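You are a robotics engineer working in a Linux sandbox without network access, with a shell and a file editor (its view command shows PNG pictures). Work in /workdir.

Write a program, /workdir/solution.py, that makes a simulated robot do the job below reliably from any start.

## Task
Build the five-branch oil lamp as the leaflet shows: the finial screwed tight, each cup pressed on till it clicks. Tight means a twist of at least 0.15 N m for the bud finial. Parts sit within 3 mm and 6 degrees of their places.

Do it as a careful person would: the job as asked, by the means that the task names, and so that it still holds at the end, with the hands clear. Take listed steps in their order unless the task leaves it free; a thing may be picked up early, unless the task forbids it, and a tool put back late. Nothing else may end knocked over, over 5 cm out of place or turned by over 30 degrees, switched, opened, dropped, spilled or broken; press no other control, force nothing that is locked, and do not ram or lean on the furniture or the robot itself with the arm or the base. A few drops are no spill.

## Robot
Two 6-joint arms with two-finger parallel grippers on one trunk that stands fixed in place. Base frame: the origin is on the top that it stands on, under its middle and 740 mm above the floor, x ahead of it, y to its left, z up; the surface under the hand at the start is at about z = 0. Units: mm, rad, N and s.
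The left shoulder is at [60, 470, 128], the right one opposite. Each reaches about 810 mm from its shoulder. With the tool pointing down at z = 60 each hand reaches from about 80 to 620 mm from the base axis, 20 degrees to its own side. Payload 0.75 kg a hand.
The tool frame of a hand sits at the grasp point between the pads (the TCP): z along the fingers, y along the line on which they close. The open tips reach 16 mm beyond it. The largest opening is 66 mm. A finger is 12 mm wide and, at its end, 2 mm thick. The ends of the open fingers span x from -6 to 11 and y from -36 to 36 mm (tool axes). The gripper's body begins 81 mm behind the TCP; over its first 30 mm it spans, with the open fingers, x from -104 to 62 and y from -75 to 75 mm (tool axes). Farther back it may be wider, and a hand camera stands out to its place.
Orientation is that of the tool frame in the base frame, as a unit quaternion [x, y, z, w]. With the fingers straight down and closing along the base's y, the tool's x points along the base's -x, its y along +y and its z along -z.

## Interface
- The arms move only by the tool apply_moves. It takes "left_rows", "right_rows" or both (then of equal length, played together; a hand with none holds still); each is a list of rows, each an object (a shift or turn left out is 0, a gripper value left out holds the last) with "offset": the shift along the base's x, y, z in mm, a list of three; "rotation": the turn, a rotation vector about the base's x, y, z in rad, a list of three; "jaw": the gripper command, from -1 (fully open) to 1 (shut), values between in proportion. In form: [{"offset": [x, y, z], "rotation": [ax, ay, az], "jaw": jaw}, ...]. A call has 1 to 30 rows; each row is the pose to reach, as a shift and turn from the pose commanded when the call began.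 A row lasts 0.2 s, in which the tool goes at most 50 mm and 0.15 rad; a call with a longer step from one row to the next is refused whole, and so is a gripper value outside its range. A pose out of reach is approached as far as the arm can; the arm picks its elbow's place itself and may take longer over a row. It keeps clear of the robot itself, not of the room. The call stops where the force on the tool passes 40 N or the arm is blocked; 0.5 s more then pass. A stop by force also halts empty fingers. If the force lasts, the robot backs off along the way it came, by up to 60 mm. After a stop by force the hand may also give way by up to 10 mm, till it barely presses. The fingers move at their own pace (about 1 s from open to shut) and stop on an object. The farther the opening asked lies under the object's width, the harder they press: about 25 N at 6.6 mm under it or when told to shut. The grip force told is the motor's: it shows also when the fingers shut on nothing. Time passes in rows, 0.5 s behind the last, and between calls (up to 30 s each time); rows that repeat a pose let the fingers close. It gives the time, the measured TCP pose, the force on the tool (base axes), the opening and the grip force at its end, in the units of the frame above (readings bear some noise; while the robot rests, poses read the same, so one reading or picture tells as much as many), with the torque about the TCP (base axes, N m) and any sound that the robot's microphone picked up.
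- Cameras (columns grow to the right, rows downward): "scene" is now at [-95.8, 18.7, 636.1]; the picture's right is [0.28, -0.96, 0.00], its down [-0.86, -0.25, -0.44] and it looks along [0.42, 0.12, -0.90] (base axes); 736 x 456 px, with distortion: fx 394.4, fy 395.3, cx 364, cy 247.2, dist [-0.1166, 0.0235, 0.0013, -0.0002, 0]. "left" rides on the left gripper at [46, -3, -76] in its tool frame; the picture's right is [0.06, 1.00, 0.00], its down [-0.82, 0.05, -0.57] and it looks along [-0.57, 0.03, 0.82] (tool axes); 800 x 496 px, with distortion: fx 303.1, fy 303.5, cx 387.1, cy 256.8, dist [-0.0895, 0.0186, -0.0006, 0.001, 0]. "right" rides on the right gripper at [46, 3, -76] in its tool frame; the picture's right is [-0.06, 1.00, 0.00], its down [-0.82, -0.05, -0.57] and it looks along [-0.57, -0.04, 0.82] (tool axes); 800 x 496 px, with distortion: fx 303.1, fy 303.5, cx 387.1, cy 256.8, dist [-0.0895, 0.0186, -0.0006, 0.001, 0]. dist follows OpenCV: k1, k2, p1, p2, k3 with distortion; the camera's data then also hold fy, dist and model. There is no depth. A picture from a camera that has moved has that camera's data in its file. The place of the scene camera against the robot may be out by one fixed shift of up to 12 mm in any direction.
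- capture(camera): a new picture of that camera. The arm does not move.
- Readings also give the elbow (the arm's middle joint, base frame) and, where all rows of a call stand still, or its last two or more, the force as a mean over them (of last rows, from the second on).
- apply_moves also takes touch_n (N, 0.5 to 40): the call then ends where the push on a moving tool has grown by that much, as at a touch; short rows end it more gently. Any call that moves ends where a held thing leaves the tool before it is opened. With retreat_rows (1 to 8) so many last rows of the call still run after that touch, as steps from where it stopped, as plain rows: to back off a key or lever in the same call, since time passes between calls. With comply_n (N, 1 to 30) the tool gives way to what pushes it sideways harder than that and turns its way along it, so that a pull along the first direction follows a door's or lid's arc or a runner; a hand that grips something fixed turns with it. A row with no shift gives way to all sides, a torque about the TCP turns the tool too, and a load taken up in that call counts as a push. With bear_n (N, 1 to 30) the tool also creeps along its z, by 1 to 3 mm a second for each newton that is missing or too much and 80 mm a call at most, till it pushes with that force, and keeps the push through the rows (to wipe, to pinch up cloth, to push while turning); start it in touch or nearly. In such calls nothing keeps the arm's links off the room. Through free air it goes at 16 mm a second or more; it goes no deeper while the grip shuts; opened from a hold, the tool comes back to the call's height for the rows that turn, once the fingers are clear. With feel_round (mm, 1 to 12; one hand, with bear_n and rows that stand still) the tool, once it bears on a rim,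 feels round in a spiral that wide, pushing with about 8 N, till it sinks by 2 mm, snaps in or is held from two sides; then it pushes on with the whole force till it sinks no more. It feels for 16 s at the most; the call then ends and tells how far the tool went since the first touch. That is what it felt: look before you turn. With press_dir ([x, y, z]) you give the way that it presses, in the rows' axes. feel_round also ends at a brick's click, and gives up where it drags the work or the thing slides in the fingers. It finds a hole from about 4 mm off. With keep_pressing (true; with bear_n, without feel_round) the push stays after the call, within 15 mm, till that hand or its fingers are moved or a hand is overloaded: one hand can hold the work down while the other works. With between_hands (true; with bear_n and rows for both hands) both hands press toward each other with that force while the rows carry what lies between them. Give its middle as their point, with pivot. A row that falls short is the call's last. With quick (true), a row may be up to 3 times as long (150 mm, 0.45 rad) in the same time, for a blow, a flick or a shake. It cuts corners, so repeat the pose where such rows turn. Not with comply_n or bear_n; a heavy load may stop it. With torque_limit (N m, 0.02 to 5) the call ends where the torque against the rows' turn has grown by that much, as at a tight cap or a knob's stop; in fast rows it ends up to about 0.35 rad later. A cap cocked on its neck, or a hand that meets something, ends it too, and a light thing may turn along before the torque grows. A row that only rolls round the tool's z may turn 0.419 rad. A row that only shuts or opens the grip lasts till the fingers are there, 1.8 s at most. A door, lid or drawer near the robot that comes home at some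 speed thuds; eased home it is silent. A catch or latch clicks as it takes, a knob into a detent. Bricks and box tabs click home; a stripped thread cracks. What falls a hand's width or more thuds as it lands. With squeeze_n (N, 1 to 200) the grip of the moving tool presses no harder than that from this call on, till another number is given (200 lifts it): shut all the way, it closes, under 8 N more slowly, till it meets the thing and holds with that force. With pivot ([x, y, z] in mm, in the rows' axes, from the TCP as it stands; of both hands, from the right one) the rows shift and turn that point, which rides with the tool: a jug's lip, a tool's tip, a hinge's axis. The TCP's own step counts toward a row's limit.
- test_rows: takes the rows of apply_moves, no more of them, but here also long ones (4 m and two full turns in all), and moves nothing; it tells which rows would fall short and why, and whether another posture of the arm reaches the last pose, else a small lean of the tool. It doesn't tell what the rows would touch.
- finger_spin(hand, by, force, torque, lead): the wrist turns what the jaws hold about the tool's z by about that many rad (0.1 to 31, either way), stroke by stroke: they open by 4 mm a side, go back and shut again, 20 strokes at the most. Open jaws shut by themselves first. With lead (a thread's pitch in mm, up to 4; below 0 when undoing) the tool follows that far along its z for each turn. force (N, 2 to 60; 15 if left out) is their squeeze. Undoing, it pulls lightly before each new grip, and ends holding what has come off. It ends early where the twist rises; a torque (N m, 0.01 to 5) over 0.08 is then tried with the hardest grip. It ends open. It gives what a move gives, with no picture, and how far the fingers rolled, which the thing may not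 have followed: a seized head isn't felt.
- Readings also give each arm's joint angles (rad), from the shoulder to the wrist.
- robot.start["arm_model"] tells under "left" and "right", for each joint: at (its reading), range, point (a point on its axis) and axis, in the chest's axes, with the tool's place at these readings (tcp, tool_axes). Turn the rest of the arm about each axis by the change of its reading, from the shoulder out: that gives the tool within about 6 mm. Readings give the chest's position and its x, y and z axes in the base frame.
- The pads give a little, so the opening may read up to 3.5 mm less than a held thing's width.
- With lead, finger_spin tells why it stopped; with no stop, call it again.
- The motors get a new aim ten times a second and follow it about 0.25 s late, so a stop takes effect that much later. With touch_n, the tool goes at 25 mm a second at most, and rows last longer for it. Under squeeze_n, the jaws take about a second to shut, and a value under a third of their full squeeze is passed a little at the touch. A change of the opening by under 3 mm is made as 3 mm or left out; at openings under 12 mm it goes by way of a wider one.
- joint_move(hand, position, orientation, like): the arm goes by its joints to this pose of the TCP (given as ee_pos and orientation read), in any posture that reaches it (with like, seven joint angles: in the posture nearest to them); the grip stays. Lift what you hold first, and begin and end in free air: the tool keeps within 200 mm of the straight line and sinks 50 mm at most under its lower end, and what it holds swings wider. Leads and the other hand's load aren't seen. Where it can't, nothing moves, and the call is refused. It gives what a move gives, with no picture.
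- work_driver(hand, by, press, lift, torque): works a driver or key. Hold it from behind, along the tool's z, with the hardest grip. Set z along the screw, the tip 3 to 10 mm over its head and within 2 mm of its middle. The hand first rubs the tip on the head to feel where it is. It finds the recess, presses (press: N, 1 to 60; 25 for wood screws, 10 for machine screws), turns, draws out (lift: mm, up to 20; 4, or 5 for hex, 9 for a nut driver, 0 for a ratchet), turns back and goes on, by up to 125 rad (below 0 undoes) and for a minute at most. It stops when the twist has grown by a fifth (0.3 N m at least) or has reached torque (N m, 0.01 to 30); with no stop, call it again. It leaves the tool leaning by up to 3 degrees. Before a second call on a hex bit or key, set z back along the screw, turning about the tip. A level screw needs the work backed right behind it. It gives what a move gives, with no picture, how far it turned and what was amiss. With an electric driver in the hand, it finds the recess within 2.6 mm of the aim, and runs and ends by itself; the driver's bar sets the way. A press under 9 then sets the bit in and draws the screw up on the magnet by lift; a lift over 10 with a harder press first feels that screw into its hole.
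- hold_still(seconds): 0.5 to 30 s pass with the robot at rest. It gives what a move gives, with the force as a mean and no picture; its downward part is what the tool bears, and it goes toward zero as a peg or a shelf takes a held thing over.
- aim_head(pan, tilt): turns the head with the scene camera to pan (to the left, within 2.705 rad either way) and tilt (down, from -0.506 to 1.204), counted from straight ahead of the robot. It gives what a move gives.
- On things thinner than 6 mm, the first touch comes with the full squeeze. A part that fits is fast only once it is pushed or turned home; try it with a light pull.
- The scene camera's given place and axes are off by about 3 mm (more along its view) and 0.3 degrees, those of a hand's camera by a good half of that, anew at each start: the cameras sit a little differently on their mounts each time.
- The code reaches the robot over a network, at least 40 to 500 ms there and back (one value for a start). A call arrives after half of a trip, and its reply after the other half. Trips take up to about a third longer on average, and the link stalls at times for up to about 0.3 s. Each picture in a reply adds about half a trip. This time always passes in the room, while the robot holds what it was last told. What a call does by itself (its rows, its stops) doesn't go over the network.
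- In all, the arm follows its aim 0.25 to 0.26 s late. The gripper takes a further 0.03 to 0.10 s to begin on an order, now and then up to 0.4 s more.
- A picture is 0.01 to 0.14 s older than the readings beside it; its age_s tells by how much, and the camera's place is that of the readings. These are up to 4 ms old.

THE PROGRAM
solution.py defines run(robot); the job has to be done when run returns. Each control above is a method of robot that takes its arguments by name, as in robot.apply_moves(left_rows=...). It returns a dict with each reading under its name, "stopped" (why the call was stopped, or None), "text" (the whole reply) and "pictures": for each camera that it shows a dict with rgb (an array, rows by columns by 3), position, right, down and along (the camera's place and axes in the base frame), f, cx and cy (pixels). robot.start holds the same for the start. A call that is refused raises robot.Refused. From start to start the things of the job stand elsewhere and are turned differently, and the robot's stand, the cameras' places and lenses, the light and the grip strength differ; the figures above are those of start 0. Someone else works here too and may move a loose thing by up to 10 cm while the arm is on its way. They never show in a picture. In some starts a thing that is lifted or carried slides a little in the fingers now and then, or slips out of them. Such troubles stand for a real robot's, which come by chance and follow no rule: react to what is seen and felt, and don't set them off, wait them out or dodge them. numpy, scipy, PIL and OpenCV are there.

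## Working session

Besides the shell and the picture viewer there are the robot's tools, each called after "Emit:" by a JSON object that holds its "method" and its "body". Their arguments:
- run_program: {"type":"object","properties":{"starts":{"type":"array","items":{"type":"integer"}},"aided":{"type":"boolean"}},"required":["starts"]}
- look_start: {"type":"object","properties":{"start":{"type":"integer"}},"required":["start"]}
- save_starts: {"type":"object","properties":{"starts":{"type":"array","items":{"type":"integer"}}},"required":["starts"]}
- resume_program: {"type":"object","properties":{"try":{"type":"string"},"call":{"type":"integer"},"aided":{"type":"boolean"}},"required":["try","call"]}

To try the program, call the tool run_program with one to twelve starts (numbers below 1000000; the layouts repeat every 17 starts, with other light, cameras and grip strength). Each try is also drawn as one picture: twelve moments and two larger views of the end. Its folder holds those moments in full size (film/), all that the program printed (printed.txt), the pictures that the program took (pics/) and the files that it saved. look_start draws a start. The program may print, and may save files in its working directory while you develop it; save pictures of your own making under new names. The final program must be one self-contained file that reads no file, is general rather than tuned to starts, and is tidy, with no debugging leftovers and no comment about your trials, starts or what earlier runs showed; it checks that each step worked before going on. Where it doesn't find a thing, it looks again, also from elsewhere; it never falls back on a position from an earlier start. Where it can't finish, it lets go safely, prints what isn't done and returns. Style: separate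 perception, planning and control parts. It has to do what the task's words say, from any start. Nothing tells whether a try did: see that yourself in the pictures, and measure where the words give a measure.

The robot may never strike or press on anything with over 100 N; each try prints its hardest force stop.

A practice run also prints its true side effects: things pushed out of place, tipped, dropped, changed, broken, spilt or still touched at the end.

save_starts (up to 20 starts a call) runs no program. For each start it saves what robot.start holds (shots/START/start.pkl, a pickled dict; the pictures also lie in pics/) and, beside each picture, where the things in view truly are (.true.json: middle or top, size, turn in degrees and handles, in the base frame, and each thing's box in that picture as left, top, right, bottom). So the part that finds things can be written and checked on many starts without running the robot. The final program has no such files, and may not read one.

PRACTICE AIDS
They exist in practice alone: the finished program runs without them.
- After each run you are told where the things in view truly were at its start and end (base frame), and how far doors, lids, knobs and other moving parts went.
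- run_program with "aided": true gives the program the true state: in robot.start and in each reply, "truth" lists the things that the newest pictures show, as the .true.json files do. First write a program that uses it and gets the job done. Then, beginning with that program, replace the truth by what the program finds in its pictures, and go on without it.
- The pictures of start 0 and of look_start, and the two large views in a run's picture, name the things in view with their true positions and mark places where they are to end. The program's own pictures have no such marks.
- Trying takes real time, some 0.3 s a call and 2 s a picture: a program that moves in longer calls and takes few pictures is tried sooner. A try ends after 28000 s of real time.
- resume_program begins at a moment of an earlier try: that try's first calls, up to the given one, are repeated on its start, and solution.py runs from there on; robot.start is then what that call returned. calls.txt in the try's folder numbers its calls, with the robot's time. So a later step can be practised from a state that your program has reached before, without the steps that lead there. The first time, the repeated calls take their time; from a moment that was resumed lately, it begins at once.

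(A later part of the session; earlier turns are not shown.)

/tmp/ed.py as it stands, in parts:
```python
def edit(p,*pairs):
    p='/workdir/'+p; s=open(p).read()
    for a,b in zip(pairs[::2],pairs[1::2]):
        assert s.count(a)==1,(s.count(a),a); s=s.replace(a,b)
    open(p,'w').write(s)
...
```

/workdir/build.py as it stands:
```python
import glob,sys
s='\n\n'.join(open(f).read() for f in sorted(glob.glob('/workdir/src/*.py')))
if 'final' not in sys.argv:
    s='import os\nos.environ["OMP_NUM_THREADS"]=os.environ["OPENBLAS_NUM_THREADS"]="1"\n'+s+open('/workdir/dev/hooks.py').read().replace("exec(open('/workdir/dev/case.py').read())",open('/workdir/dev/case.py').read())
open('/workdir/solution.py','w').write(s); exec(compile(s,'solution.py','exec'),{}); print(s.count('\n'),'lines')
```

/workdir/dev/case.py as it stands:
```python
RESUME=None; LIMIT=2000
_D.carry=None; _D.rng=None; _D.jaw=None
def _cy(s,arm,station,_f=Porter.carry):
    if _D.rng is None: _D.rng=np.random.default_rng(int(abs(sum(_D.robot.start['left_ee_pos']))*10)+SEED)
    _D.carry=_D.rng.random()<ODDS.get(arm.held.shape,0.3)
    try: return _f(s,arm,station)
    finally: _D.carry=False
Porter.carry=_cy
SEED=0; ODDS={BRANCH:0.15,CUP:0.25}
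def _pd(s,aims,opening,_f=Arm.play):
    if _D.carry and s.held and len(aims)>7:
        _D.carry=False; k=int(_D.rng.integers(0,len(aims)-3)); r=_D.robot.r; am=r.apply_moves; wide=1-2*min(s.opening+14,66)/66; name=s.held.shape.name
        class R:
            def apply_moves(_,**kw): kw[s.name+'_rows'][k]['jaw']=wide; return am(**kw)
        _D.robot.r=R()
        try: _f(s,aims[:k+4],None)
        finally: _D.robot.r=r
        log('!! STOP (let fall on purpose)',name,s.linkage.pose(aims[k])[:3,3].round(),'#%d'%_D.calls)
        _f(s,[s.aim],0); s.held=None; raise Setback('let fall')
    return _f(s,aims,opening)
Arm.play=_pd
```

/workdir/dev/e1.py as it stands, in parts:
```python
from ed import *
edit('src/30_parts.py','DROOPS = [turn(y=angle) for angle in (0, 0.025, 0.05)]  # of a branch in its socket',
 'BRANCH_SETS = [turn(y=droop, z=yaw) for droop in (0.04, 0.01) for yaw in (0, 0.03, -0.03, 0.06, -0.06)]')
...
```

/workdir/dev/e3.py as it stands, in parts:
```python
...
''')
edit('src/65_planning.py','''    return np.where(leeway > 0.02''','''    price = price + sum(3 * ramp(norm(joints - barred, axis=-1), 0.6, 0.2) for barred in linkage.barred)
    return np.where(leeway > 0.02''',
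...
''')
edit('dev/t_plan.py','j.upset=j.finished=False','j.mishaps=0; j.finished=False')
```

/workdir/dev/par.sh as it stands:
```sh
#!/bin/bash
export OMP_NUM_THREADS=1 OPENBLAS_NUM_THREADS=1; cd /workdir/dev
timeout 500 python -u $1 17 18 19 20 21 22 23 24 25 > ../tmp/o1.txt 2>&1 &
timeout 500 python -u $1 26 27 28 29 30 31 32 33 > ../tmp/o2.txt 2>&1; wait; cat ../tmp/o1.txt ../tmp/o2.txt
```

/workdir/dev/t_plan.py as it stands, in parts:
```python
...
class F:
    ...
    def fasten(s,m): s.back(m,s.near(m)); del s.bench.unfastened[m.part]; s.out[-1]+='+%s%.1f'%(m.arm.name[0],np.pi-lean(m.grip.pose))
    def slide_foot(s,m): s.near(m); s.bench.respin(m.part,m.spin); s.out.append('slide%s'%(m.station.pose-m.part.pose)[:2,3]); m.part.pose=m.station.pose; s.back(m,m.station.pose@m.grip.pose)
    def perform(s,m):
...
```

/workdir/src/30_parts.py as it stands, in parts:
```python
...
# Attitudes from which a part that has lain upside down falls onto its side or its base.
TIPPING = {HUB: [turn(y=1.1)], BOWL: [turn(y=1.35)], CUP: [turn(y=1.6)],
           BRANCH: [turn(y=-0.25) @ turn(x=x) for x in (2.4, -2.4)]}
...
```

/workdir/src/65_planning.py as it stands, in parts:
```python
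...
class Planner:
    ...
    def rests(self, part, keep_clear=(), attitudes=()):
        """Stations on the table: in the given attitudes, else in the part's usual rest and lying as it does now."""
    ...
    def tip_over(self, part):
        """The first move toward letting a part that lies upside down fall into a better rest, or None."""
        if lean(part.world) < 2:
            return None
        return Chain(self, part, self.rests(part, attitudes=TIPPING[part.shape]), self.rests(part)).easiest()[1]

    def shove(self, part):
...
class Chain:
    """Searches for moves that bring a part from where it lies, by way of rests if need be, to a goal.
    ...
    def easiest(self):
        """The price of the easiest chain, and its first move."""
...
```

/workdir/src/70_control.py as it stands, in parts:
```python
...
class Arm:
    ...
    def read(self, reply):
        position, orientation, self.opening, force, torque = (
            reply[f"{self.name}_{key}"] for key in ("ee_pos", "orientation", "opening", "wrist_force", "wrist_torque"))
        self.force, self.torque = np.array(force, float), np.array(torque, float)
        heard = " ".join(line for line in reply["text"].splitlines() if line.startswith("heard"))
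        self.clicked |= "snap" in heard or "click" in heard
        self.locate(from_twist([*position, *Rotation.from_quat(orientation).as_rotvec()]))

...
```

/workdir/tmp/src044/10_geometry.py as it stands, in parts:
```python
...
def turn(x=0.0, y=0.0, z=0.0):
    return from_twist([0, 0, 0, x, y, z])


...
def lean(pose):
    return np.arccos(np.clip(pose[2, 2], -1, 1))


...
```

```bash
cd /workdir/dev; python - <<'E'
from ed import *
edit('src/30_parts.py','HUB: [turn(y=1.1)]','HUB: [turn(y=1.1), turn(y=2.45)]')
edit('src/65_planning.py','''        if lean(part.world) < 2:
            return None
        return Chain(self, part, self.rests(part, attitudes=TIPPING[part.shape]), self.rests(part)).easiest()[1]
''','''        if attitudes := [pose for pose in TIPPING.get(part.shape, ()) if lean(pose) < lean(part.world) - 0.3]:
            return Chain(self, part, self.rests(part, attitudes=attitudes), self.rests(part)).easiest()[1]
        return None
''')
import re
s=open('t_plan.py').read(); s=s.replace("    def slide_foot","    shove=None\n    def slide_foot",1); open('t_plan.py','w').write(s)
E
./par.sh t_plan.py | cut -c1-200
```

```text
0 [290. -33.] Bl Hl Dr Or f~l fr+r0.0 Erl C~r Erl S~r28 Erl Sl28 Sl28 Sl28 Sr28 S~l28 Sr28!0.5,0.9 Cr+r0.0 Cr+r0.0 Cr+r0.2 Cr+r0.5 C~r Cl+l0.3  t28
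1 [322. 187.] slide[-60. 120.] Bl Hl Dl Ol f~r fl+l0.0 Ell S~l28 Ell Sl28 Sl34 S~r28 Sl28 S~l28 Sl28 S~l28 Sl28 Cl+l0.0 Cl+l0.0 Cr+l0.2 C~r Cl+l0.0 C~r Cl+l0.0  t30
2 [ 308. -207.] slide[-60. -40.] Br Hr Dr Or fr+r0.0 Err S~r28 Err Sr22 Sl28 S~l16 Sr28 S~l66 Sr28 S~l28 Sr28 Cr+r0.0 Cr+r0.0 Cr+r0.0 Cr+r0.0 Cr+r0.0  t42
3 [221. 153.] slide[80.  0.] Br Hl Dr Or f~r fl+l0.0 Elr S~l16 Elr Sr28 Sl22 Sl28 S~l28 Sl28 S~l28 Sl28 Cr+r0.5 Cr+r0.5 Cr+l0.2 C~r Cl+l0.0 C~r Cl+l0.0  t44
4 [ 282. -101.] C~r slide[-80. -40.] Br Hl Dr Or fr+r0.0 Erl S~l28 Erl Sl28 S~l66 Sl28 S~l28 Sr34 S~l66 Sr28 S~l28 Sr28 Cr+r0.0 Cr+r0.0 Cr+r0.0 Cr+r0.0 Cr+r0.2  t32
5 [267. -94.] slide[-60. -20.] Br Hl Dr Or fr+r0.0 Erl S~r28 Erl Sr28 S~r28 Sr28 Sl28 S~l28 Sr28 S~l28 Sr28 Cr+r0.0 Cr+r0.0 Cr+r0.0 Cr+r0.0 Cr+r0.2  t26
6 [200. -16.] Bl Hl Dr Or fr+r0.0 Erl S~r22 Erl Sl28 Sr28 S~l28 Sl22 Sr28 S~l66 Sl22!0.3,0.9 Cr+r0.0 Cr+r0.0 Cr+r0.0 Cr!0.9,0.5+r0.3 Cr+r0.3  t19
7 [ 170. -135.] Bl Hr Dr Or fr+r0.0 Erl Sr28 Sl28!0.8,0.9 S~l28 Sr28 S~l28 Sr28 S~l28 Sr28 Cr+r0.0 Cr+r0.0 Cl+l0.3 Cr+r0.0 Cr+r0.0  t25
8 [222.  68.] Bl Hl Dr Or f~l fl+l0.0 Elr S~r28 Elr Sl28 Sl28 S~l28 Sl22 Sl28 S~r28 Sr28 Cl+l0.0 Cr+r0.2 Cr+r0.2 Cr+r0.5 C~r Cl+l0.0  t27
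9 [ 193. -145.] Br Hr Dr Or fr+r0.0 Erl Sr28 S~l66 Sl34 S~l28 Sr28 S~l0 S~l28 Sr28!0.3,0.9 S~l66 Sr28!0.3,1.0 Cr+r0.0 Cr+r0.0 Cr+r0.0 Cr+r0.0 Cr+r0.0  t22
10 [289. 183.] slide[-40.  60.] Bl Hl Dl Ol f~r fl+l0.0 Ell S~l28 Ell Sl28 S~l66 Sl28 Sl28 S~l28 Sl28 Sl28 Cl+l0.0 Cl+l0.0 Cl+l0.0 Cr+l0.2 C~r Cl+l0.0  t24
11 [ 280. -101.] slide[-80.   0.] Br Hr Dr Or fr+r0.0 Erl Sl28 Sl16 S~l28 Sr28 S~l28 Sr28 S~l28 Sr22 Cl+l0.3 Cr+r0.0 Cr+r0.0 Cr+r0.0 Cr+r0.0  t26
12 [263. 112.] slide[-60.  20.] Bl Hl Dl Ol fl+l0.0 Elr Sl28 S~l28 Sl28 S~l28 Sl28 Sl22 S~l28 Sr28 Cr+r0.5 Cr+r0.3 Cr+r0.5 Cr!1.3,0.8+l0.2 C~r Cl+l0.0  t25
13 [304. 101.] Bl Hl Dl Ol f~r fl+l0.0 Elr S~l28 Elr Sl28 S~l28 S~l0 Sl22 S~l28 Sl28 Sl28 S~r66 Sr16 Cr+r0.5 Cr+r0.3 Cl+l0.0 Cr+r0.5 C~r Cl+l0.0  t48
14 [ 294. -130.] S~r28 slide[-160.  -40.] Br Hr Dr Or fr+r0.0 Erl Sl34!0.7,0.6 S~l28 Sr28 Sl28 S~l28 Sr28 S~l28 Sr22 Cr+r0.0 Cr+r0.0 Cr+r0.0 Cr+r0.0 Cr+r0.0  t34
15 [246. -29.] slide[-40. -20.] Br Hl Dr Or fr+r0.0 Erl Sl34 S~l28 Sl28 S~l66 Sr34 S~l28 Sl16!0.7,0.6 S~l28 Sr28 Cr+r0.0 Cr+r0.0 Cr+r0.2 Cr+r0.3 Cr!0.9,0.9+r0.3  t37
16 [255.  70.] slide[-60.  80.] Bl Hl Dl Or f~l fl+l0.0 Elr S~l66 Elr S~l28 Elr Sl28 Sl34 S~l41 S~l66 Sl22 S~l41 S~l66 Sl28 S~l28 Sr22 Cr+r0.3 Cr+r0.2 Cr+r0.5 Cr!0.6,0.8+l0.2 C~r Cl+l0.0  t29
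```

```bash
cd /workdir; python build.py; rm -rf runs/0[0-3]*/v*.png runs/04[0-2]*/v*.png
```

```text
2723 lines
```

Emit:
{"method": "run_program", "body": {"starts": [54,63,46,48,34,38,41,56,57,59,60,61], "aided": true}}

```text
start 54: the program ran to its end; ended at 2474 s after 1459 calls; force stops 0; side effects: none; picture: runs/045_start54/film.png
truly, at the start (base frame, mm): lamp foot middle [140.0, 153.0, 100.0], turned 51.0 degrees; bulb stem middle [323.0, -250.0, 22.0], turned -78.0 degrees; five-hole hub middle [460.0, -39.0, 16.0], turned -71.0 degrees; banded stem middle [467.0, -331.0, 26.0], turned -176.0 degrees; top bowl middle [459.0, -178.0, 11.0], turned 164.0 degrees; scroll branch middle [580.0, 185.0, 14.0], turned -24.0 degrees; scroll branch middle [476.0, 152.0, 14.0], turned 80.0 degrees; scroll branch middle [244.0, -9.0, 14.0], turned -52.0 degrees; scroll branch middle [359.0, 78.0, 14.0], turned 157.0 degrees; scroll branch middle [516.0, 378.0, 14.0], turned -21.0 degrees; bud finial middle [386.0, -184.0, 26.0], turned -125.0 degrees; wick cup middle [338.0, -49.0, 13.0], turned 134.0 degrees; wick cup middle [127.0, -1.0, 13.0], turned -153.0 degrees; wick cup middle [400.0, -257.0, 13.0], turned 6.0 degrees; wick cup middle [333.0, -127.0, 13.0], turned -80.0 degrees; wick cup middle [339.0, -395.0, 13.0], turned -68.0 degrees
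truly, at the end (base frame, mm): lamp foot middle [225.0, 156.0, 100.0], turned 56.0 degrees; bulb stem middle [225.0, 156.0, 62.0], turned -159.0 degrees; five-hole hub middle [225.0, 157.0, 99.0], turned -131.0 degrees; banded stem middle [224.0, 156.0, 141.0], turned 135.0 degrees; top bowl middle [225.0, 156.0, 178.0], turned 121.0 degrees; scroll branch middle [282.0, 170.0, 107.0], turned 13.0 degrees; scroll branch middle [230.0, 214.0, 107.0], turned 85.0 degrees; scroll branch middle [187.0, 112.0, 107.0], turned -131.0 degrees; scroll branch middle [256.0, 107.0, 107.0], turned -59.0 degrees; scroll branch middle [171.0, 179.0, 107.0], turned 157.0 degrees; bud finial middle [225.0, 156.0, 215.0], turned 18.0 degrees; wick cup middle [312.0, 177.0, 135.0], turned 36.0 degrees; wick cup middle [167.0, 89.0, 136.0], turned 153.0 degrees; wick cup middle [234.0, 246.0, 136.0], turned 145.0 degrees; wick cup middle [272.0, 80.0, 136.0], turned 175.0 degrees; wick cup middle [142.0, 190.0, 136.0], turned -137.0 degrees
Setback: the scroll branch has slid too far in the fingers
Setback: the scroll branch has slid too far in the fingers
Setback: the wick cup slipped out of the fingers
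Setback: the wick cup slipped out of the fingers
Setback: the wick cup slipped out of the fingers
Setback: the wick cup slipped out of the fingers
The lamp is built.
calls 1459 real 5133 cpu 274 lamp 16

start 63: the program ran to its end; ended at 2196 s after 1414 calls; force stops 1, the hardest at 40 N; side effects: none; picture: runs/045_start63/film.png
truly, at the start (base frame, mm): lamp foot middle [327.0, 90.0, 100.0], turned -91.0 degrees; bulb stem middle [164.0, -114.0, 22.0], turned 95.0 degrees; five-hole hub middle [475.0, 103.0, 16.0], turned -121.0 degrees; banded stem middle [246.0, -25.0, 26.0], turned -159.0 degrees; top bowl middle [294.0, -139.0, 11.0], turned -160.0 degrees; scroll branch middle [458.0, 205.0, 14.0], turned -14.0 degrees; scroll branch middle [327.0, 437.0, 28.0], turned 0.0 degrees; scroll branch middle [219.0, 324.0, 14.0], turned 108.0 degrees; scroll branch middle [613.0, 296.0, 14.0], turned 129.0 degrees; scroll branch middle [345.0, 226.0, 27.0], turned 160.0 degrees; bud finial middle [146.0, -51.0, 26.0], turned -35.0 degrees; wick cup middle [440.0, -273.0, 13.0], turned 123.0 degrees; wick cup middle [220.0, -250.0, 13.0], turned -175.0 degrees; wick cup middle [488.0, -354.0, 13.0], turned -147.0 degrees; wick cup middle [310.0, -291.0, 13.0], turned -95.0 degrees; wick cup middle [246.0, -357.0, 13.0], turned -167.0 degrees
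truly, at the end (base frame, mm): lamp foot middle [270.0, 111.0, 100.0], turned -93.0 degrees; bulb stem middle [269.0, 112.0, 62.0], turned 104.0 degrees; five-hole hub middle [269.0, 111.0, 99.0], turned -135.0 degrees; banded stem middle [270.0, 111.0, 141.0], turned -129.0 degrees; top bowl middle [270.0, 111.0, 178.0], turned -145.0 degrees; scroll branch middle [327.0, 120.0, 107.0], turned 9.0 degrees; scroll branch middle [278.0, 168.0, 107.0], turned 81.0 degrees; scroll branch middle [228.0, 70.0, 107.0], turned -135.0 degrees; scroll branch middle [296.0, 59.0, 107.0], turned -63.0 degrees; scroll branch middle [217.0, 137.0, 107.0], turned 153.0 degrees; bud finial middle [270.0, 111.0, 215.0], turned 73.0 degrees; wick cup middle [310.0, 32.0, 136.0], turned 44.0 degrees; wick cup middle [189.0, 151.0, 136.0], turned 75.0 degrees; wick cup middle [284.0, 199.0, 136.0], turned -91.0 degrees; wick cup middle [206.0, 48.0, 136.0], turned -123.0 degrees; wick cup middle [358.0, 125.0, 136.0], turned 100.0 degrees
Setback: the scroll branch slipped out of the fingers
Setback: the scroll branch slipped out of the fingers
Setback: stopped in row 2 (left hand): the force on the tool passed its limit at 40 N (the readings are from after the stop); the commanded pose is now the measured one
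Setback: the scroll branch slipped out of the fingers
Setback: the scroll branch slipped out of the fingers
Setback: the wick cup is not where it was
Setback: the wick cup slipped out of the fingers
Setback: the wick cup slipped out of the fingers
Setback: the wick cup slipped out of the fingers
Setback: the wick cup does not show in the hand as it should
Setback: the wick cup slipped out of the fingers
The lamp is built.
calls 1414 real 4571 cpu 236 lamp 16

start 46: the program ran to its end; ended at 2215 s after 1407 calls; force stops 0; side effects: lamp branch was dropped, not set down; lamp bowl was dropped, not set down; lamp branch was dropped, not set down; lamp hub was dropped, not set down; lamp branch was dropped, not set down; picture: runs/045_start46/film.png
truly, at the start (base frame, mm): lamp foot middle [327.0, 90.0, 100.0], turned -91.0 degrees; bulb stem middle [164.0, -114.0, 22.0], turned 95.0 degrees; five-hole hub middle [475.0, 103.0, 16.0], turned -121.0 degrees; banded stem middle [246.0, -26.0, 26.0], turned -159.0 degrees; top bowl middle [294.0, -139.0, 11.0], turned -160.0 degrees; scroll branch middle [458.0, 204.0, 14.0], turned -14.0 degrees; scroll branch middle [327.0, 437.0, 28.0], turned 0.0 degrees; scroll branch middle [219.0, 324.0, 14.0], turned 108.0 degrees; scroll branch middle [614.0, 296.0, 14.0], turned 129.0 degrees; scroll branch middle [345.0, 226.0, 27.0], turned 160.0 degrees; bud finial middle [146.0, -51.0, 26.0], turned -35.0 degrees; wick cup middle [440.0, -273.0, 13.0], turned 123.0 degrees; wick cup middle [220.0, -250.0, 13.0], turned -175.0 degrees; wick cup middle [488.0, -354.0, 13.0], turned -147.0 degrees; wick cup middle [310.0, -291.0, 13.0], turned -95.0 degrees; wick cup middle [246.0, -357.0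, 13.0], turned -167.0 degrees
truly, at the end (base frame, mm): lamp foot middle [267.0, 110.0, 100.0], turned -94.0 degrees; bulb stem middle [267.0, 110.0, 62.0], turned 108.0 degrees; five-hole hub middle [267.0, 110.0, 99.0], turned -133.0 degrees; banded stem middle [267.0, 110.0, 141.0], turned -142.0 degrees; top bowl middle [267.0, 110.0, 178.0], turned -147.0 degrees; scroll branch middle [324.0, 120.0, 107.0], turned 11.0 degrees; scroll branch middle [275.0, 167.0, 107.0], turned 83.0 degrees; scroll branch middle [227.0, 68.0, 107.0], turned -133.0 degrees; scroll branch middle [295.0, 59.0, 107.0], turned -61.0 degrees; scroll branch middle [214.0, 135.0, 107.0], turned 155.0 degrees; bud finial middle [267.0, 110.0, 215.0], turned 66.0 degrees; wick cup middle [186.0, 149.0, 136.0], turned 39.0 degrees; wick cup middle [205.0, 45.0, 136.0], turned 67.0 degrees; wick cup middle [355.0, 125.0, 136.0], turned -166.0 degrees; wick cup middle [310.0, 31.0, 136.0], turned 156.0 degrees; wick cup middle [279.0, 198.0, 136.0], turned 112.0 degrees
Setback: the five-hole hub slipped out of the fingers
Setback: the five-hole hub slipped out of the fingers
Setback: the top bowl slipped out of the fingers
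Setback: the scroll branch slipped out of the fingers
Setback: the scroll branch slipped out of the fingers
Setback: the scroll branch slipped out of the fingers
Setback: the scroll branch slipped out of the fingers
Setback: the scroll branch slipped out of the fingers
The lamp is built.
calls 1407 real 4342 cpu 283 lamp 16

start 48: the program ran to its end; ended at 2077 s after 1337 calls; force stops 0; side effects: none; picture: runs/045_start48/film.png
truly, at the start (base frame, mm): lamp foot middle [451.0, -90.0, 100.0], turned -172.0 degrees; bulb stem middle [235.0, 132.0, 22.0], turned 148.0 degrees; five-hole hub middle [481.0, 42.0, 16.0], turned -124.0 degrees; banded stem middle [313.0, -22.0, 26.0], turned -1.0 degrees; top bowl middle [472.0, -300.0, 11.0], turned 156.0 degrees; scroll branch middle [475.0, 231.0, 14.0], turned 176.0 degrees; scroll branch middle [159.0, 244.0, 14.0], turned 108.0 degrees; scroll branch middle [236.0, -90.0, 14.0], turned 120.0 degrees; scroll branch middle [510.0, 295.0, 14.0], turned 3.0 degrees; scroll branch middle [219.0, 300.0, 14.0], turned -74.0 degrees; bud finial middle [233.0, -290.0, 26.0], turned -107.0 degrees; wick cup middle [324.0, -407.0, 13.0], turned -54.0 degrees; wick cup middle [160.0, -178.0, 13.0], turned -113.0 degrees; wick cup middle [342.0, -241.0, 13.0], turned 141.0 degrees; wick cup middle [479.0, -386.0, 13.0], turned 150.0 degrees; wick cup middle [168.0, -315.0, 13.0], turned 23.0 degrees
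truly, at the end (base frame, mm): lamp foot middle [290.0, -135.0, 100.0], turned -177.0 degrees; bulb stem middle [289.0, -135.0, 62.0], turned 120.0 degrees; five-hole hub middle [290.0, -136.0, 99.0], turned -151.0 degrees; banded stem middle [290.0, -135.0, 141.0], turned -1.0 degrees; top bowl middle [290.0, -135.0, 178.0], turned 142.0 degrees; scroll branch middle [314.0, -83.0, 107.0], turned 65.0 degrees; scroll branch middle [247.0, -96.0, 107.0], turned 137.0 degrees; scroll branch middle [301.0, -193.0, 107.0], turned -79.0 degrees; scroll branch middle [239.0, -164.0, 107.0], turned -151.0 degrees; scroll branch middle [347.0, -143.0, 107.0], turned -7.0 degrees; bud finial middle [290.0, -135.0, 215.0], turned -5.0 degrees; wick cup middle [211.0, -179.0, 136.0], turned -52.0 degrees; wick cup middle [224.0, -74.0, 136.0], turned -3.0 degrees; wick cup middle [307.0, -223.0, 136.0], turned 30.0 degrees; wick cup middle [327.0, -54.0, 136.0], turned -23.0 degrees; wick cup middle [378.0, -146.0, 136.0], turned -77.0 degrees
Setback: the five-hole hub is not where it was
Setback: the scroll branch has slid too far in the fingers
Setback: the scroll branch slipped out of the fingers
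Setback: the scroll branch slipped out of the fingers
Setback: the scroll branch does not show in the hand as it should
Setback: the scroll branch has slid too far in the fingers
Setback: the wick cup slipped out of the fingers
The lamp is built.
calls 1337 real 4294 cpu 246 lamp 16

start 34: the program ran to its end; ended at 807 s after 273 calls; force stops 0; side effects: lamp bulb is still touched; picture: runs/045_start34/film.png
truly, at the start (base frame, mm): lamp foot middle [287.0, -30.0, 100.0], turned -93.0 degrees; bulb stem middle [203.0, 330.0, 22.0], turned -90.0 degrees; five-hole hub middle [394.0, 115.0, 16.0], turned -73.0 degrees; banded stem middle [106.0, -297.0, 26.0], turned -85.0 degrees; top bowl middle [342.0, -176.0, 11.0], turned -34.0 degrees; scroll branch middle [257.0, 140.0, 14.0], turned -173.0 degrees; scroll branch middle [404.0, 241.0, 14.0], turned -80.0 degrees; scroll branch middle [162.0, -110.0, 14.0], turned -97.0 degrees; scroll branch middle [250.0, 521.0, 14.0], turned -104.0 degrees; scroll branch middle [158.0, 133.0, 14.0], turned 159.0 degrees; bud finial middle [307.0, 70.0, 26.0], turned -68.0 degrees; wick cup middle [410.0, -34.0, 13.0], turned 110.0 degrees; wick cup middle [477.0, -287.0, 13.0], turned 50.0 degrees; wick cup middle [483.0, -374.0, 13.0], turned -48.0 degrees; wick cup middle [259.0, -301.0, 13.0], turned 100.0 degrees; wick cup middle [222.0, -173.0, 13.0], turned 32.0 degrees
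truly, at the end (base frame, mm): lamp foot middle [246.0, -52.0, 100.0], turned -94.0 degrees; bulb stem middle [160.0, 407.0, 18.0], turned -48.0 degrees; five-hole hub middle [394.0, 115.0, 16.0], turned -73.0 degrees; banded stem middle [106.0, -297.0, 26.0], turned -85.0 degrees; top bowl middle [342.0, -176.0, 11.0], turned -34.0 degrees; scroll branch middle [257.0, 140.0, 14.0], turned -173.0 degrees; scroll branch middle [404.0, 241.0, 14.0], turned -80.0 degrees; scroll branch middle [162.0, -110.0, 14.0], turned -97.0 degrees; scroll branch middle [250.0, 521.0, 14.0], turned -104.0 degrees; scroll branch middle [158.0, 133.0, 14.0], turned 159.0 degrees; bud finial middle [307.0, 70.0, 26.0], turned -68.0 degrees; wick cup middle [410.0, -34.0, 13.0], turned 110.0 degrees; wick cup middle [477.0, -287.0, 13.0], turned 50.0 degrees; wick cup middle [483.0, -374.0, 13.0], turned -48.0 degrees; wick cup middle [259.0, -301.0, 13.0], turned 100.0 degrees; wick cup middle [222.0, -173.0, 13.0], turned 32.0 degrees
Setback: the bulb stem slipped out of the fingers
Setback: there is no way to bring a bulb stem to its place
Setback: there is no way to bring a bulb stem to its place
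Setback: there is no way to bring a bulb stem to its place
Setback: there is no way to bring a bulb stem to its place
Setback: there is no way to bring a bulb stem to its place
Setback: there is no way to bring a bulb stem to its place
Setback: there is no way to bring a bulb stem to its place
Setback: there is no way to bring a bulb stem to its place
Setback: there is no way to bring a bulb stem to its place
Setback: there is no way to bring a bulb stem to its place
Not done: 1 x bulb stem not mounted, 1 x five-hole hub not mounted, 1 x banded stem not mounted, 1 x top bowl not mounted, 1 x bud finial not mounted, 5 x scroll branch not mounted, 5 x wick cup not mounted
calls 273 real 1474 cpu 284 lamp 1

start 38: the program ran to its end; ended at 2889 s after 1620 calls; force stops 0; side effects: none; picture: runs/045_start38/film.png
truly, at the start (base frame, mm): lamp foot middle [361.0, -62.0, 100.0], turned -95.0 degrees; bulb stem middle [112.0, -123.0, 22.0], turned 110.0 degrees; five-hole hub middle [486.0, 103.0, 16.0], turned -79.0 degrees; banded stem middle [310.0, -231.0, 26.0], turned -178.0 degrees; top bowl middle [489.0, -229.0, 11.0], turned 4.0 degrees; scroll branch middle [186.0, 412.0, 14.0], turned -101.0 degrees; scroll branch middle [176.0, 226.0, 14.0], turned 157.0 degrees; scroll branch middle [402.0, 240.0, 8.0], turned 117.0 degrees; scroll branch middle [465.0, 251.0, 14.0], turned -132.0 degrees; scroll branch middle [224.0, 22.0, 14.0], turned -88.0 degrees; bud finial middle [374.0, -212.0, 26.0], turned 43.0 degrees; wick cup middle [386.0, -374.0, 13.0], turned -101.0 degrees; wick cup middle [415.0, -459.0, 13.0], turned 131.0 degrees; wick cup middle [163.0, -262.0, 13.0], turned -41.0 degrees; wick cup middle [504.0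, -20.0, 13.0], turned -161.0 degrees; wick cup middle [225.0, -122.0, 13.0], turned 35.0 degrees
truly, at the end (base frame, mm): lamp foot middle [281.0, -103.0, 100.0], turned -92.0 degrees; bulb stem middle [280.0, -103.0, 62.0], turned 136.0 degrees; five-hole hub middle [280.0, -103.0, 99.0], turned -70.0 degrees; banded stem middle [280.0, -102.0, 141.0], turned 10.0 degrees; top bowl middle [281.0, -102.0, 178.0], turned 48.0 degrees; scroll branch middle [300.0, -158.0, 107.0], turned -70.0 degrees; scroll branch middle [232.0, -71.0, 107.0], turned 146.0 degrees; scroll branch middle [234.0, -139.0, 107.0], turned -142.0 degrees; scroll branch middle [297.0, -47.0, 107.0], turned 74.0 degrees; scroll branch middle [338.0, -101.0, 107.0], turned 2.0 degrees; bud finial middle [281.0, -103.0, 215.0], turned -175.0 degrees; wick cup middle [210.0, -158.0, 136.0], turned 71.0 degrees; wick cup middle [369.0, -100.0, 136.0], turned -3.0 degrees; wick cup middle [311.0, -187.0, 136.0], turned 53.0 degrees; wick cup middle [206.0, -53.0, 136.0], turned -148.0 degrees; wick cup middle [306.0, -17.0, 136.0], turned -86.0 degrees
Setback: the banded stem slipped out of the fingers
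Setback: the scroll branch slipped out of the fingers
Setback: the scroll branch slipped out of the fingers
Setback: the scroll branch slipped out of the fingers
Setback: the wick cup slipped out of the fingers
Setback: the wick cup slipped out of the fingers
Setback: the wick cup slipped out of the fingers
Setback: the wick cup slipped out of the fingers
Setback: the wick cup slipped out of the fingers
The lamp is built.
calls 1620 real 5446 cpu 317 lamp 16

start 41: the program ran to its end; ended at 2472 s after 1179 calls; force stops 0; side effects: lamp stem was dropped, not set down; lamp branch was dropped, not set down; lamp finial was dropped, not set down; lamp branch was dropped, not set down; picture: runs/045_start41/film.png
truly, at the start (base frame, mm): lamp foot middle [167.0, -135.0, 100.0], turned -12.0 degrees; bulb stem middle [196.0, 264.0, 22.0], turned -23.0 degrees; five-hole hub middle [390.0, 39.0, 16.0], turned -106.0 degrees; banded stem middle [471.0, -198.0, 26.0], turned -25.0 degrees; top bowl middle [321.0, -246.0, 11.0], turned 30.0 degrees; scroll branch middle [324.0, 525.0, 14.0], turned -111.0 degrees; scroll branch middle [303.0, 221.0, 27.0], turned 7.0 degrees; scroll branch middle [525.0, 318.0, 14.0], turned -165.0 degrees; scroll branch middle [479.0, 178.0, 14.0], turned 102.0 degrees; scroll branch middle [467.0, -48.0, 14.0], turned -172.0 degrees; bud finial middle [293.0, -316.0, 26.0], turned -178.0 degrees; wick cup middle [243.0, 30.0, 13.0], turned -131.0 degrees; wick cup middle [366.0, -380.0, 13.0], turned 3.0 degrees; wick cup middle [298.0, -139.0, 13.0], turned 83.0 degrees; wick cup middle [194.0, -388.0, 13.0], turned 58.0 degrees; wick cup middle [190.0, -264.0, 13.0], turned -91.0 degrees
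truly, at the end (base frame, mm): lamp foot middle [166.0, -135.0, 100.0], turned -13.0 degrees; five-hole hub middle [166.0, -134.0, 99.0], turned -65.0 degrees; banded stem middle [166.0, -135.0, 141.0], turned 93.0 degrees; top bowl middle [166.0, -134.0, 178.0], turned 120.0 degrees; scroll branch middle [223.0, -128.0, 107.0], turned 7.0 degrees; scroll branch middle [291.0, -4.0, 31.0], turned -116.0 degrees; scroll branch middle [123.0, -174.0, 107.0], turned -137.0 degrees; scroll branch middle [115.0, -106.0, 107.0], turned 151.0 degrees; scroll branch middle [177.0, -77.0, 107.0], turned 79.0 degrees; bud finial middle [166.0, -135.0, 215.0], turned 18.0 degrees; wick cup middle [298.0, 2.0, 13.0], turned -35.0 degrees; wick cup middle [366.0, -380.0, 13.0], turned 3.0 degrees; wick cup middle [282.0, -130.0, 16.0], turned 73.0 degrees; wick cup middle [194.0, -388.0, 13.0], turned 58.0 degrees; wick cup middle [190.0, -264.0, 13.0], turned -91.0 degrees; branch board middle [360.0, 305.0, 10.0], turned -90.0 degrees
Setback: the bulb stem slipped out of the fingers
Setback: the banded stem slipped out of the fingers
Setback: the wick cup is not where it was
Setback: the bud finial slipped out of the fingers
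Setback: the scroll branch slipped out of the fingers
Setback: the scroll branch slipped out of the fingers
Setback: the scroll branch is not where it was
Setback: a scroll branch is nowhere to be seen
Setback: the scroll branch is not where it was
Setback: a scroll branch is nowhere to be seen
Setback: the scroll branch is not where it was
Setback: there is no way to bring a scroll branch to its place
Setback: a scroll branch is nowhere to be seen
Setback: the scroll branch is not where it was
Setback: the scroll branch is not where it was
Setback: the scroll branch is not where it was
Setback: the fingers did not get hold of the scroll branch
Not done: 1 x scroll branch not mounted, 5 x wick cup not mounted
calls 1179 real 4836 cpu 533 lamp 10

start 56: the program ran to its end; ended at 2566 s after 1426 calls; force stops 0; side effects: none; picture: runs/045_start56/film.png
truly, at the start (base frame, mm): lamp foot middle [322.0, -73.0, 100.0], turned -76.0 degrees; bulb stem middle [456.0, -165.0, 22.0], turned 178.0 degrees; five-hole hub middle [472.0, 101.0, 16.0], turned -108.0 degrees; banded stem middle [169.0, -155.0, 26.0], turned 40.0 degrees; top bowl middle [268.0, -218.0, 11.0], turned 158.0 degrees; scroll branch middle [500.0, 235.0, 14.0], turned 23.0 degrees; scroll branch middle [181.0, -6.0, 14.0], turned 148.0 degrees; scroll branch middle [122.0, 206.0, 14.0], turned 176.0 degrees; scroll branch middle [519.0, 324.0, 14.0], turned 108.0 degrees; scroll branch middle [343.0, 69.0, 14.0], turned -49.0 degrees; bud finial middle [364.0, -407.0, 26.0], turned -53.0 degrees; wick cup middle [433.0, -369.0, 13.0], turned -38.0 degrees; wick cup middle [480.0, -446.0, 13.0], turned 115.0 degrees; wick cup middle [464.0, -261.0, 13.0], turned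 142.0 degrees; wick cup middle [352.0, -262.0, 13.0], turned 55.0 degrees; wick cup middle [464.0, -50.0, 13.0], turned 68.0 degrees
truly, at the end (base frame, mm): lamp foot middle [262.0, -93.0, 100.0], turned -64.0 degrees; bulb stem middle [261.0, -93.0, 62.0], turned -153.0 degrees; five-hole hub middle [262.0, -92.0, 99.0], turned -75.0 degrees; banded stem middle [262.0, -92.0, 141.0], turned 30.0 degrees; top bowl middle [262.0, -92.0, 178.0], turned 38.0 degrees; scroll branch middle [277.0, -149.0, 107.0], turned -75.0 degrees; scroll branch middle [217.0, -56.0, 107.0], turned 141.0 degrees; scroll branch middle [283.0, -38.0, 107.0], turned 69.0 degrees; scroll branch middle [320.0, -96.0, 107.0], turned -4.0 degrees; scroll branch middle [213.0, -124.0, 107.0], turned -147.0 degrees; bud finial middle [262.0, -93.0, 215.0], turned 99.0 degrees; wick cup middle [351.0, -99.0, 136.0], turned 80.0 degrees; wick cup middle [295.0, -9.0, 136.0], turned 154.0 degrees; wick cup middle [193.0, -36.0, 136.0], turned 147.0 degrees; wick cup middle [285.0, -179.0, 136.0], turned 24.0 degrees; wick cup middle [187.0, -141.0, 136.0], turned 81.0 degrees
Setback: the banded stem slipped out of the fingers
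Setback: the scroll branch has slid too far in the fingers
Setback: the scroll branch slipped out of the fingers
Setback: the wick cup slipped out of the fingers
The lamp is built.
calls 1426 real 5285 cpu 266 lamp 16

start 57: the program ran to its end; ended at 2550 s after 1380 calls; force stops 0; side effects: lamp stem was dropped, not set down; lamp cup was dropped, not set down; lamp bulb was dropped, not set down; picture: runs/045_start57/film.png
truly, at the start (base frame, mm): lamp foot middle [200.0, -12.0, 100.0], turned 55.0 degrees; bulb stem middle [503.0, 254.0, 22.0], turned 129.0 degrees; five-hole hub middle [491.0, 103.0, 16.0], turned -92.0 degrees; banded stem middle [317.0, -132.0, 26.0], turned -136.0 degrees; top bowl middle [353.0, -202.0, 11.0], turned 13.0 degrees; scroll branch middle [374.0, 145.0, 14.0], turned -28.0 degrees; scroll branch middle [164.0, 133.0, 14.0], turned 141.0 degrees; scroll branch middle [280.0, 355.0, 8.0], turned -176.0 degrees; scroll branch middle [343.0, 8.0, 14.0], turned -124.0 degrees; scroll branch middle [209.0, 234.0, 14.0], turned -129.0 degrees; bud finial middle [186.0, -161.0, 26.0], turned 12.0 degrees; wick cup middle [395.0, -87.0, 13.0], turned 165.0 degrees; wick cup middle [389.0, -320.0, 13.0], turned -147.0 degrees; wick cup middle [448.0, -14.0, 13.0], turned 81.0 degrees; wick cup middle [229.0, -322.0, 13.0], turned 139.0 degrees; wick cup middle [470.0, -365.0, 13.0], turned -177.0 degrees
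truly, at the end (base frame, mm): lamp foot middle [200.0, -12.0, 100.0], turned 53.0 degrees; bulb stem middle [200.0, -12.0, 62.0], turned 119.0 degrees; five-hole hub middle [200.0, -11.0, 99.0], turned -103.0 degrees; banded stem middle [200.0, -12.0, 141.0], turned -67.0 degrees; top bowl middle [200.0, -12.0, 178.0], turned 88.0 degrees; scroll branch middle [142.0, -16.0, 107.0], turned -175.0 degrees; scroll branch middle [177.0, 42.0, 107.0], turned 113.0 degrees; scroll branch middle [186.0, -68.0, 107.0], turned -103.0 degrees; scroll branch middle [249.0, -42.0, 107.0], turned -31.0 degrees; scroll branch middle [244.0, 26.0, 107.0], turned 41.0 degrees; bud finial middle [200.0, -12.0, 215.0], turned 161.0 degrees; wick cup middle [268.0, 47.0, 136.0], turned 86.0 degrees; wick cup middle [276.0, -58.0, 136.0], turned 15.0 degrees; wick cup middle [110.0, -19.0, 136.0], turned 115.0 degrees; wick cup middle [179.0, -99.0, 136.0], turned -56.0 degrees; wick cup middle [165.0, 71.0, 136.0], turned -32.0 degrees
Setback: the bulb stem slipped out of the fingers
Setback: the bulb stem slipped out of the fingers
Setback: the bulb stem slipped out of the fingers
Setback: the bulb stem is not where it was
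Setback: the five-hole hub is not where it was
Setback: the banded stem slipped out of the fingers
Setback: the bud finial slipped out of the fingers
Setback: the scroll branch has slid too far in the fingers
Setback: the scroll branch slipped out of the fingers
Setback: the wick cup slipped out of the fingers
Setback: the wick cup is not where it was
The lamp is built.
calls 1380 real 4959 cpu 304 lamp 16

start 59: the program ran to its end; ended at 2759 s after 1746 calls; force stops 0; side effects: none; picture: runs/045_start59/film.png
truly, at the start (base frame, mm): lamp foot middle [220.0, 68.0, 100.0], turned -107.0 degrees; bulb stem middle [154.0, 292.0, 22.0], turned -125.0 degrees; five-hole hub middle [489.0, 82.0, 16.0], turned -96.0 degrees; banded stem middle [155.0, -218.0, 26.0], turned 86.0 degrees; top bowl middle [493.0, -345.0, 11.0], turned 160.0 degrees; scroll branch middle [291.0, 491.0, 14.0], turned 50.0 degrees; scroll branch middle [271.0, 274.0, 16.0], turned -5.0 degrees; scroll branch middle [475.0, 194.0, 14.0], turned -94.0 degrees; scroll branch middle [340.0, -10.0, 14.0], turned 76.0 degrees; scroll branch middle [372.0, 159.0, 27.0], turned 106.0 degrees; bud finial middle [270.0, -66.0, 26.0], turned 48.0 degrees; wick cup middle [335.0, -133.0, 13.0], turned 135.0 degrees; wick cup middle [214.0, -145.0, 13.0], turned -100.0 degrees; wick cup middle [279.0, -244.0, 13.0], turned -13.0 degrees; wick cup middle [255.0, -327.0, 13.0], turned -35.0 degrees; wick cup middle [383.0, -260.0, 13.0], turned 113.0 degrees
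truly, at the end (base frame, mm): lamp foot middle [221.0, 69.0, 100.0], turned -112.0 degrees; bulb stem middle [221.0, 69.0, 62.0], turned 107.0 degrees; five-hole hub middle [221.0, 69.0, 99.0], turned -82.0 degrees; banded stem middle [221.0, 69.0, 141.0], turned -26.0 degrees; top bowl middle [221.0, 69.0, 178.0], turned -93.0 degrees; scroll branch middle [169.0, 43.0, 107.0], turned -154.0 degrees; scroll branch middle [249.0, 120.0, 107.0], turned 62.0 degrees; scroll branch middle [279.0, 60.0, 107.0], turned -10.0 degrees; scroll branch middle [230.0, 11.0, 107.0], turned -82.0 degrees; scroll branch middle [181.0, 110.0, 107.0], turned 134.0 degrees; bud finial middle [221.0, 69.0, 215.0], turned 62.0 degrees; wick cup middle [141.0, 29.0, 136.0], turned 148.0 degrees; wick cup middle [235.0, -20.0, 136.0], turned -107.0 degrees; wick cup middle [263.0, 148.0, 136.0], turned -166.0 degrees; wick cup middle [159.0, 133.0, 136.0], turned 85.0 degrees; wick cup middle [310.0, 55.0, 136.0], turned -134.0 degrees
Setback: the five-hole hub slipped out of the fingers
Setback: the five-hole hub slipped out of the fingers
Setback: the banded stem slipped out of the fingers
Setback: the bud finial slipped out of the fingers
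Setback: the bud finial is not where it was
Setback: the bud finial slipped out of the fingers
Setback: the bud finial is not where it was
Setback: the scroll branch has slid too far in the fingers
Setback: the scroll branch slipped out of the fingers
Setback: the wick cup slipped out of the fingers
Setback: the wick cup slipped out of the fingers
Setback: the wick cup slipped out of the fingers
Setback: the wick cup slipped out of the fingers
The lamp is built.
calls 1746 real 5313 cpu 341 lamp 16

start 60: the program ran to its end; ended at 1906 s after 1266 calls; force stops 0; side effects: none; picture: runs/045_start60/film.png
truly, at the start (base frame, mm): lamp foot middle [192.0, -145.0, 100.0], turned 110.0 degrees; bulb stem middle [411.0, 71.0, 22.0], turned -51.0 degrees; five-hole hub middle [429.0, -77.0, 16.0], turned -120.0 degrees; banded stem middle [218.0, -358.0, 26.0], turned 8.0 degrees; top bowl middle [424.0, -304.0, 11.0], turned -123.0 degrees; scroll branch middle [249.0, 283.0, 8.0], turned -105.0 degrees; scroll branch middle [80.0, 109.0, 14.0], turned -36.0 degrees; scroll branch middle [493.0, 212.0, 14.0], turned -114.0 degrees; scroll branch middle [103.0, 2.0, 14.0], turned 79.0 degrees; scroll branch middle [311.0, -155.0, 14.0], turned 68.0 degrees; bud finial middle [432.0, -157.0, 26.0], turned 58.0 degrees; wick cup middle [512.0, -412.0, 13.0], turned 25.0 degrees; wick cup middle [86.0, -307.0, 13.0], turned 84.0 degrees; wick cup middle [406.0, -219.0, 13.0], turned -115.0 degrees; wick cup middle [331.0, -404.0, 13.0], turned 64.0 degrees; wick cup middle [268.0, -549.0, 13.0], turned -173.0 degrees
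truly, at the end (base frame, mm): lamp foot middle [192.0, -145.0, 100.0], turned 110.0 degrees; bulb stem middle [192.0, -145.0, 62.0], turned 9.0 degrees; five-hole hub middle [192.0, -145.0, 99.0], turned -89.0 degrees; banded stem middle [192.0, -145.0, 141.0], turned -83.0 degrees; top bowl middle [192.0, -144.0, 178.0], turned -31.0 degrees; scroll branch middle [192.0, -203.0, 107.0], turned -89.0 degrees; scroll branch middle [247.0, -162.0, 107.0], turned -17.0 degrees; scroll branch middle [136.0, -163.0, 107.0], turned -161.0 degrees; scroll branch middle [157.0, -98.0, 107.0], turned 127.0 degrees; scroll branch middle [225.0, -98.0, 107.0], turned 55.0 degrees; bud finial middle [192.0, -145.0, 215.0], turned -160.0 degrees; wick cup middle [193.0, -235.0, 136.0], turned 120.0 degrees; wick cup middle [277.0, -172.0, 136.0], turned -156.0 degrees; wick cup middle [107.0, -173.0, 136.0], turned -143.0 degrees; wick cup middle [138.0, -73.0, 136.0], turned -48.0 degrees; wick cup middle [243.0, -72.0, 136.0], turned -135.0 degrees
Setback: the bulb stem is not where it was
Setback: the scroll branch has slid too far in the fingers
Setback: the scroll branch has slid too far in the fingers
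Setback: the scroll branch slipped out of the fingers
Setback: the scroll branch slipped out of the fingers
The lamp is built.
calls 1266 real 4118 cpu 232 lamp 16

start 61: the program ran to its end; ended at 2144 s after 1232 calls; force stops 0; side effects: lamp cup was dropped, not set down; picture: runs/045_start61/film.png
truly, at the start (base frame, mm): lamp foot middle [325.0, 122.0, 100.0], turned 118.0 degrees; bulb stem middle [130.0, 236.0, 22.0], turned -41.0 degrees; five-hole hub middle [486.0, 223.0, 16.0], turned -87.0 degrees; banded stem middle [187.0, 245.0, 26.0], turned -98.0 degrees; top bowl middle [487.0, -32.0, 11.0], turned -141.0 degrees; scroll branch middle [162.0, 585.0, 14.0], turned 176.0 degrees; scroll branch middle [346.0, 279.0, 14.0], turned 157.0 degrees; scroll branch middle [505.0, 561.0, 14.0], turned -67.0 degrees; scroll branch middle [180.0, 378.0, 14.0], turned -132.0 degrees; scroll branch middle [484.0, 327.0, 14.0], turned -90.0 degrees; bud finial middle [333.0, -48.0, 26.0], turned -109.0 degrees; wick cup middle [193.0, -1.0, 13.0], turned -121.0 degrees; wick cup middle [370.0, -139.0, 13.0], turned 14.0 degrees; wick cup middle [143.0, -97.0, 13.0], turned 156.0 degrees; wick cup middle [487.0, 85.0, 13.0], turned 116.0 degrees; wick cup middle [443.0, -131.0, 13.0], turned 25.0 degrees
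truly, at the end (base frame, mm): lamp foot middle [284.0, 182.0, 100.0], turned 112.0 degrees; bulb stem middle [284.0, 182.0, 62.0], turned -149.0 degrees; five-hole hub middle [284.0, 182.0, 99.0], turned -86.0 degrees; banded stem middle [285.0, 183.0, 141.0], turned 161.0 degrees; top bowl middle [284.0, 182.0, 178.0], turned -128.0 degrees; scroll branch middle [315.0, 231.0, 107.0], turned 58.0 degrees; scroll branch middle [288.0, 124.0, 107.0], turned -86.0 degrees; scroll branch middle [247.0, 227.0, 107.0], turned 130.0 degrees; scroll branch middle [341.0, 168.0, 107.0], turned -14.0 degrees; scroll branch middle [230.0, 160.0, 107.0], turned -158.0 degrees; bud finial middle [284.0, 182.0, 215.0], turned 38.0 degrees; wick cup middle [332.0, 257.0, 136.0], turned -91.0 degrees; wick cup middle [227.0, 251.0, 136.0], turned 113.0 degrees; wick cup middle [290.0, 93.0, 136.0], turned -110.0 degrees; wick cup middle [201.0, 149.0, 136.0], turned 94.0 degrees; wick cup middle [371.0, 160.0, 136.0], turned 122.0 degrees
Setback: the five-hole hub is not where it was
Setback: the wick cup slipped out of the fingers
Setback: the wick cup slipped out of the fingers
Setback: the wick cup slipped out of the fingers
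Setback: the wick cup slipped out of the fingers
The lamp is built.
calls 1232 real 4212 cpu 219 lamp 16
```

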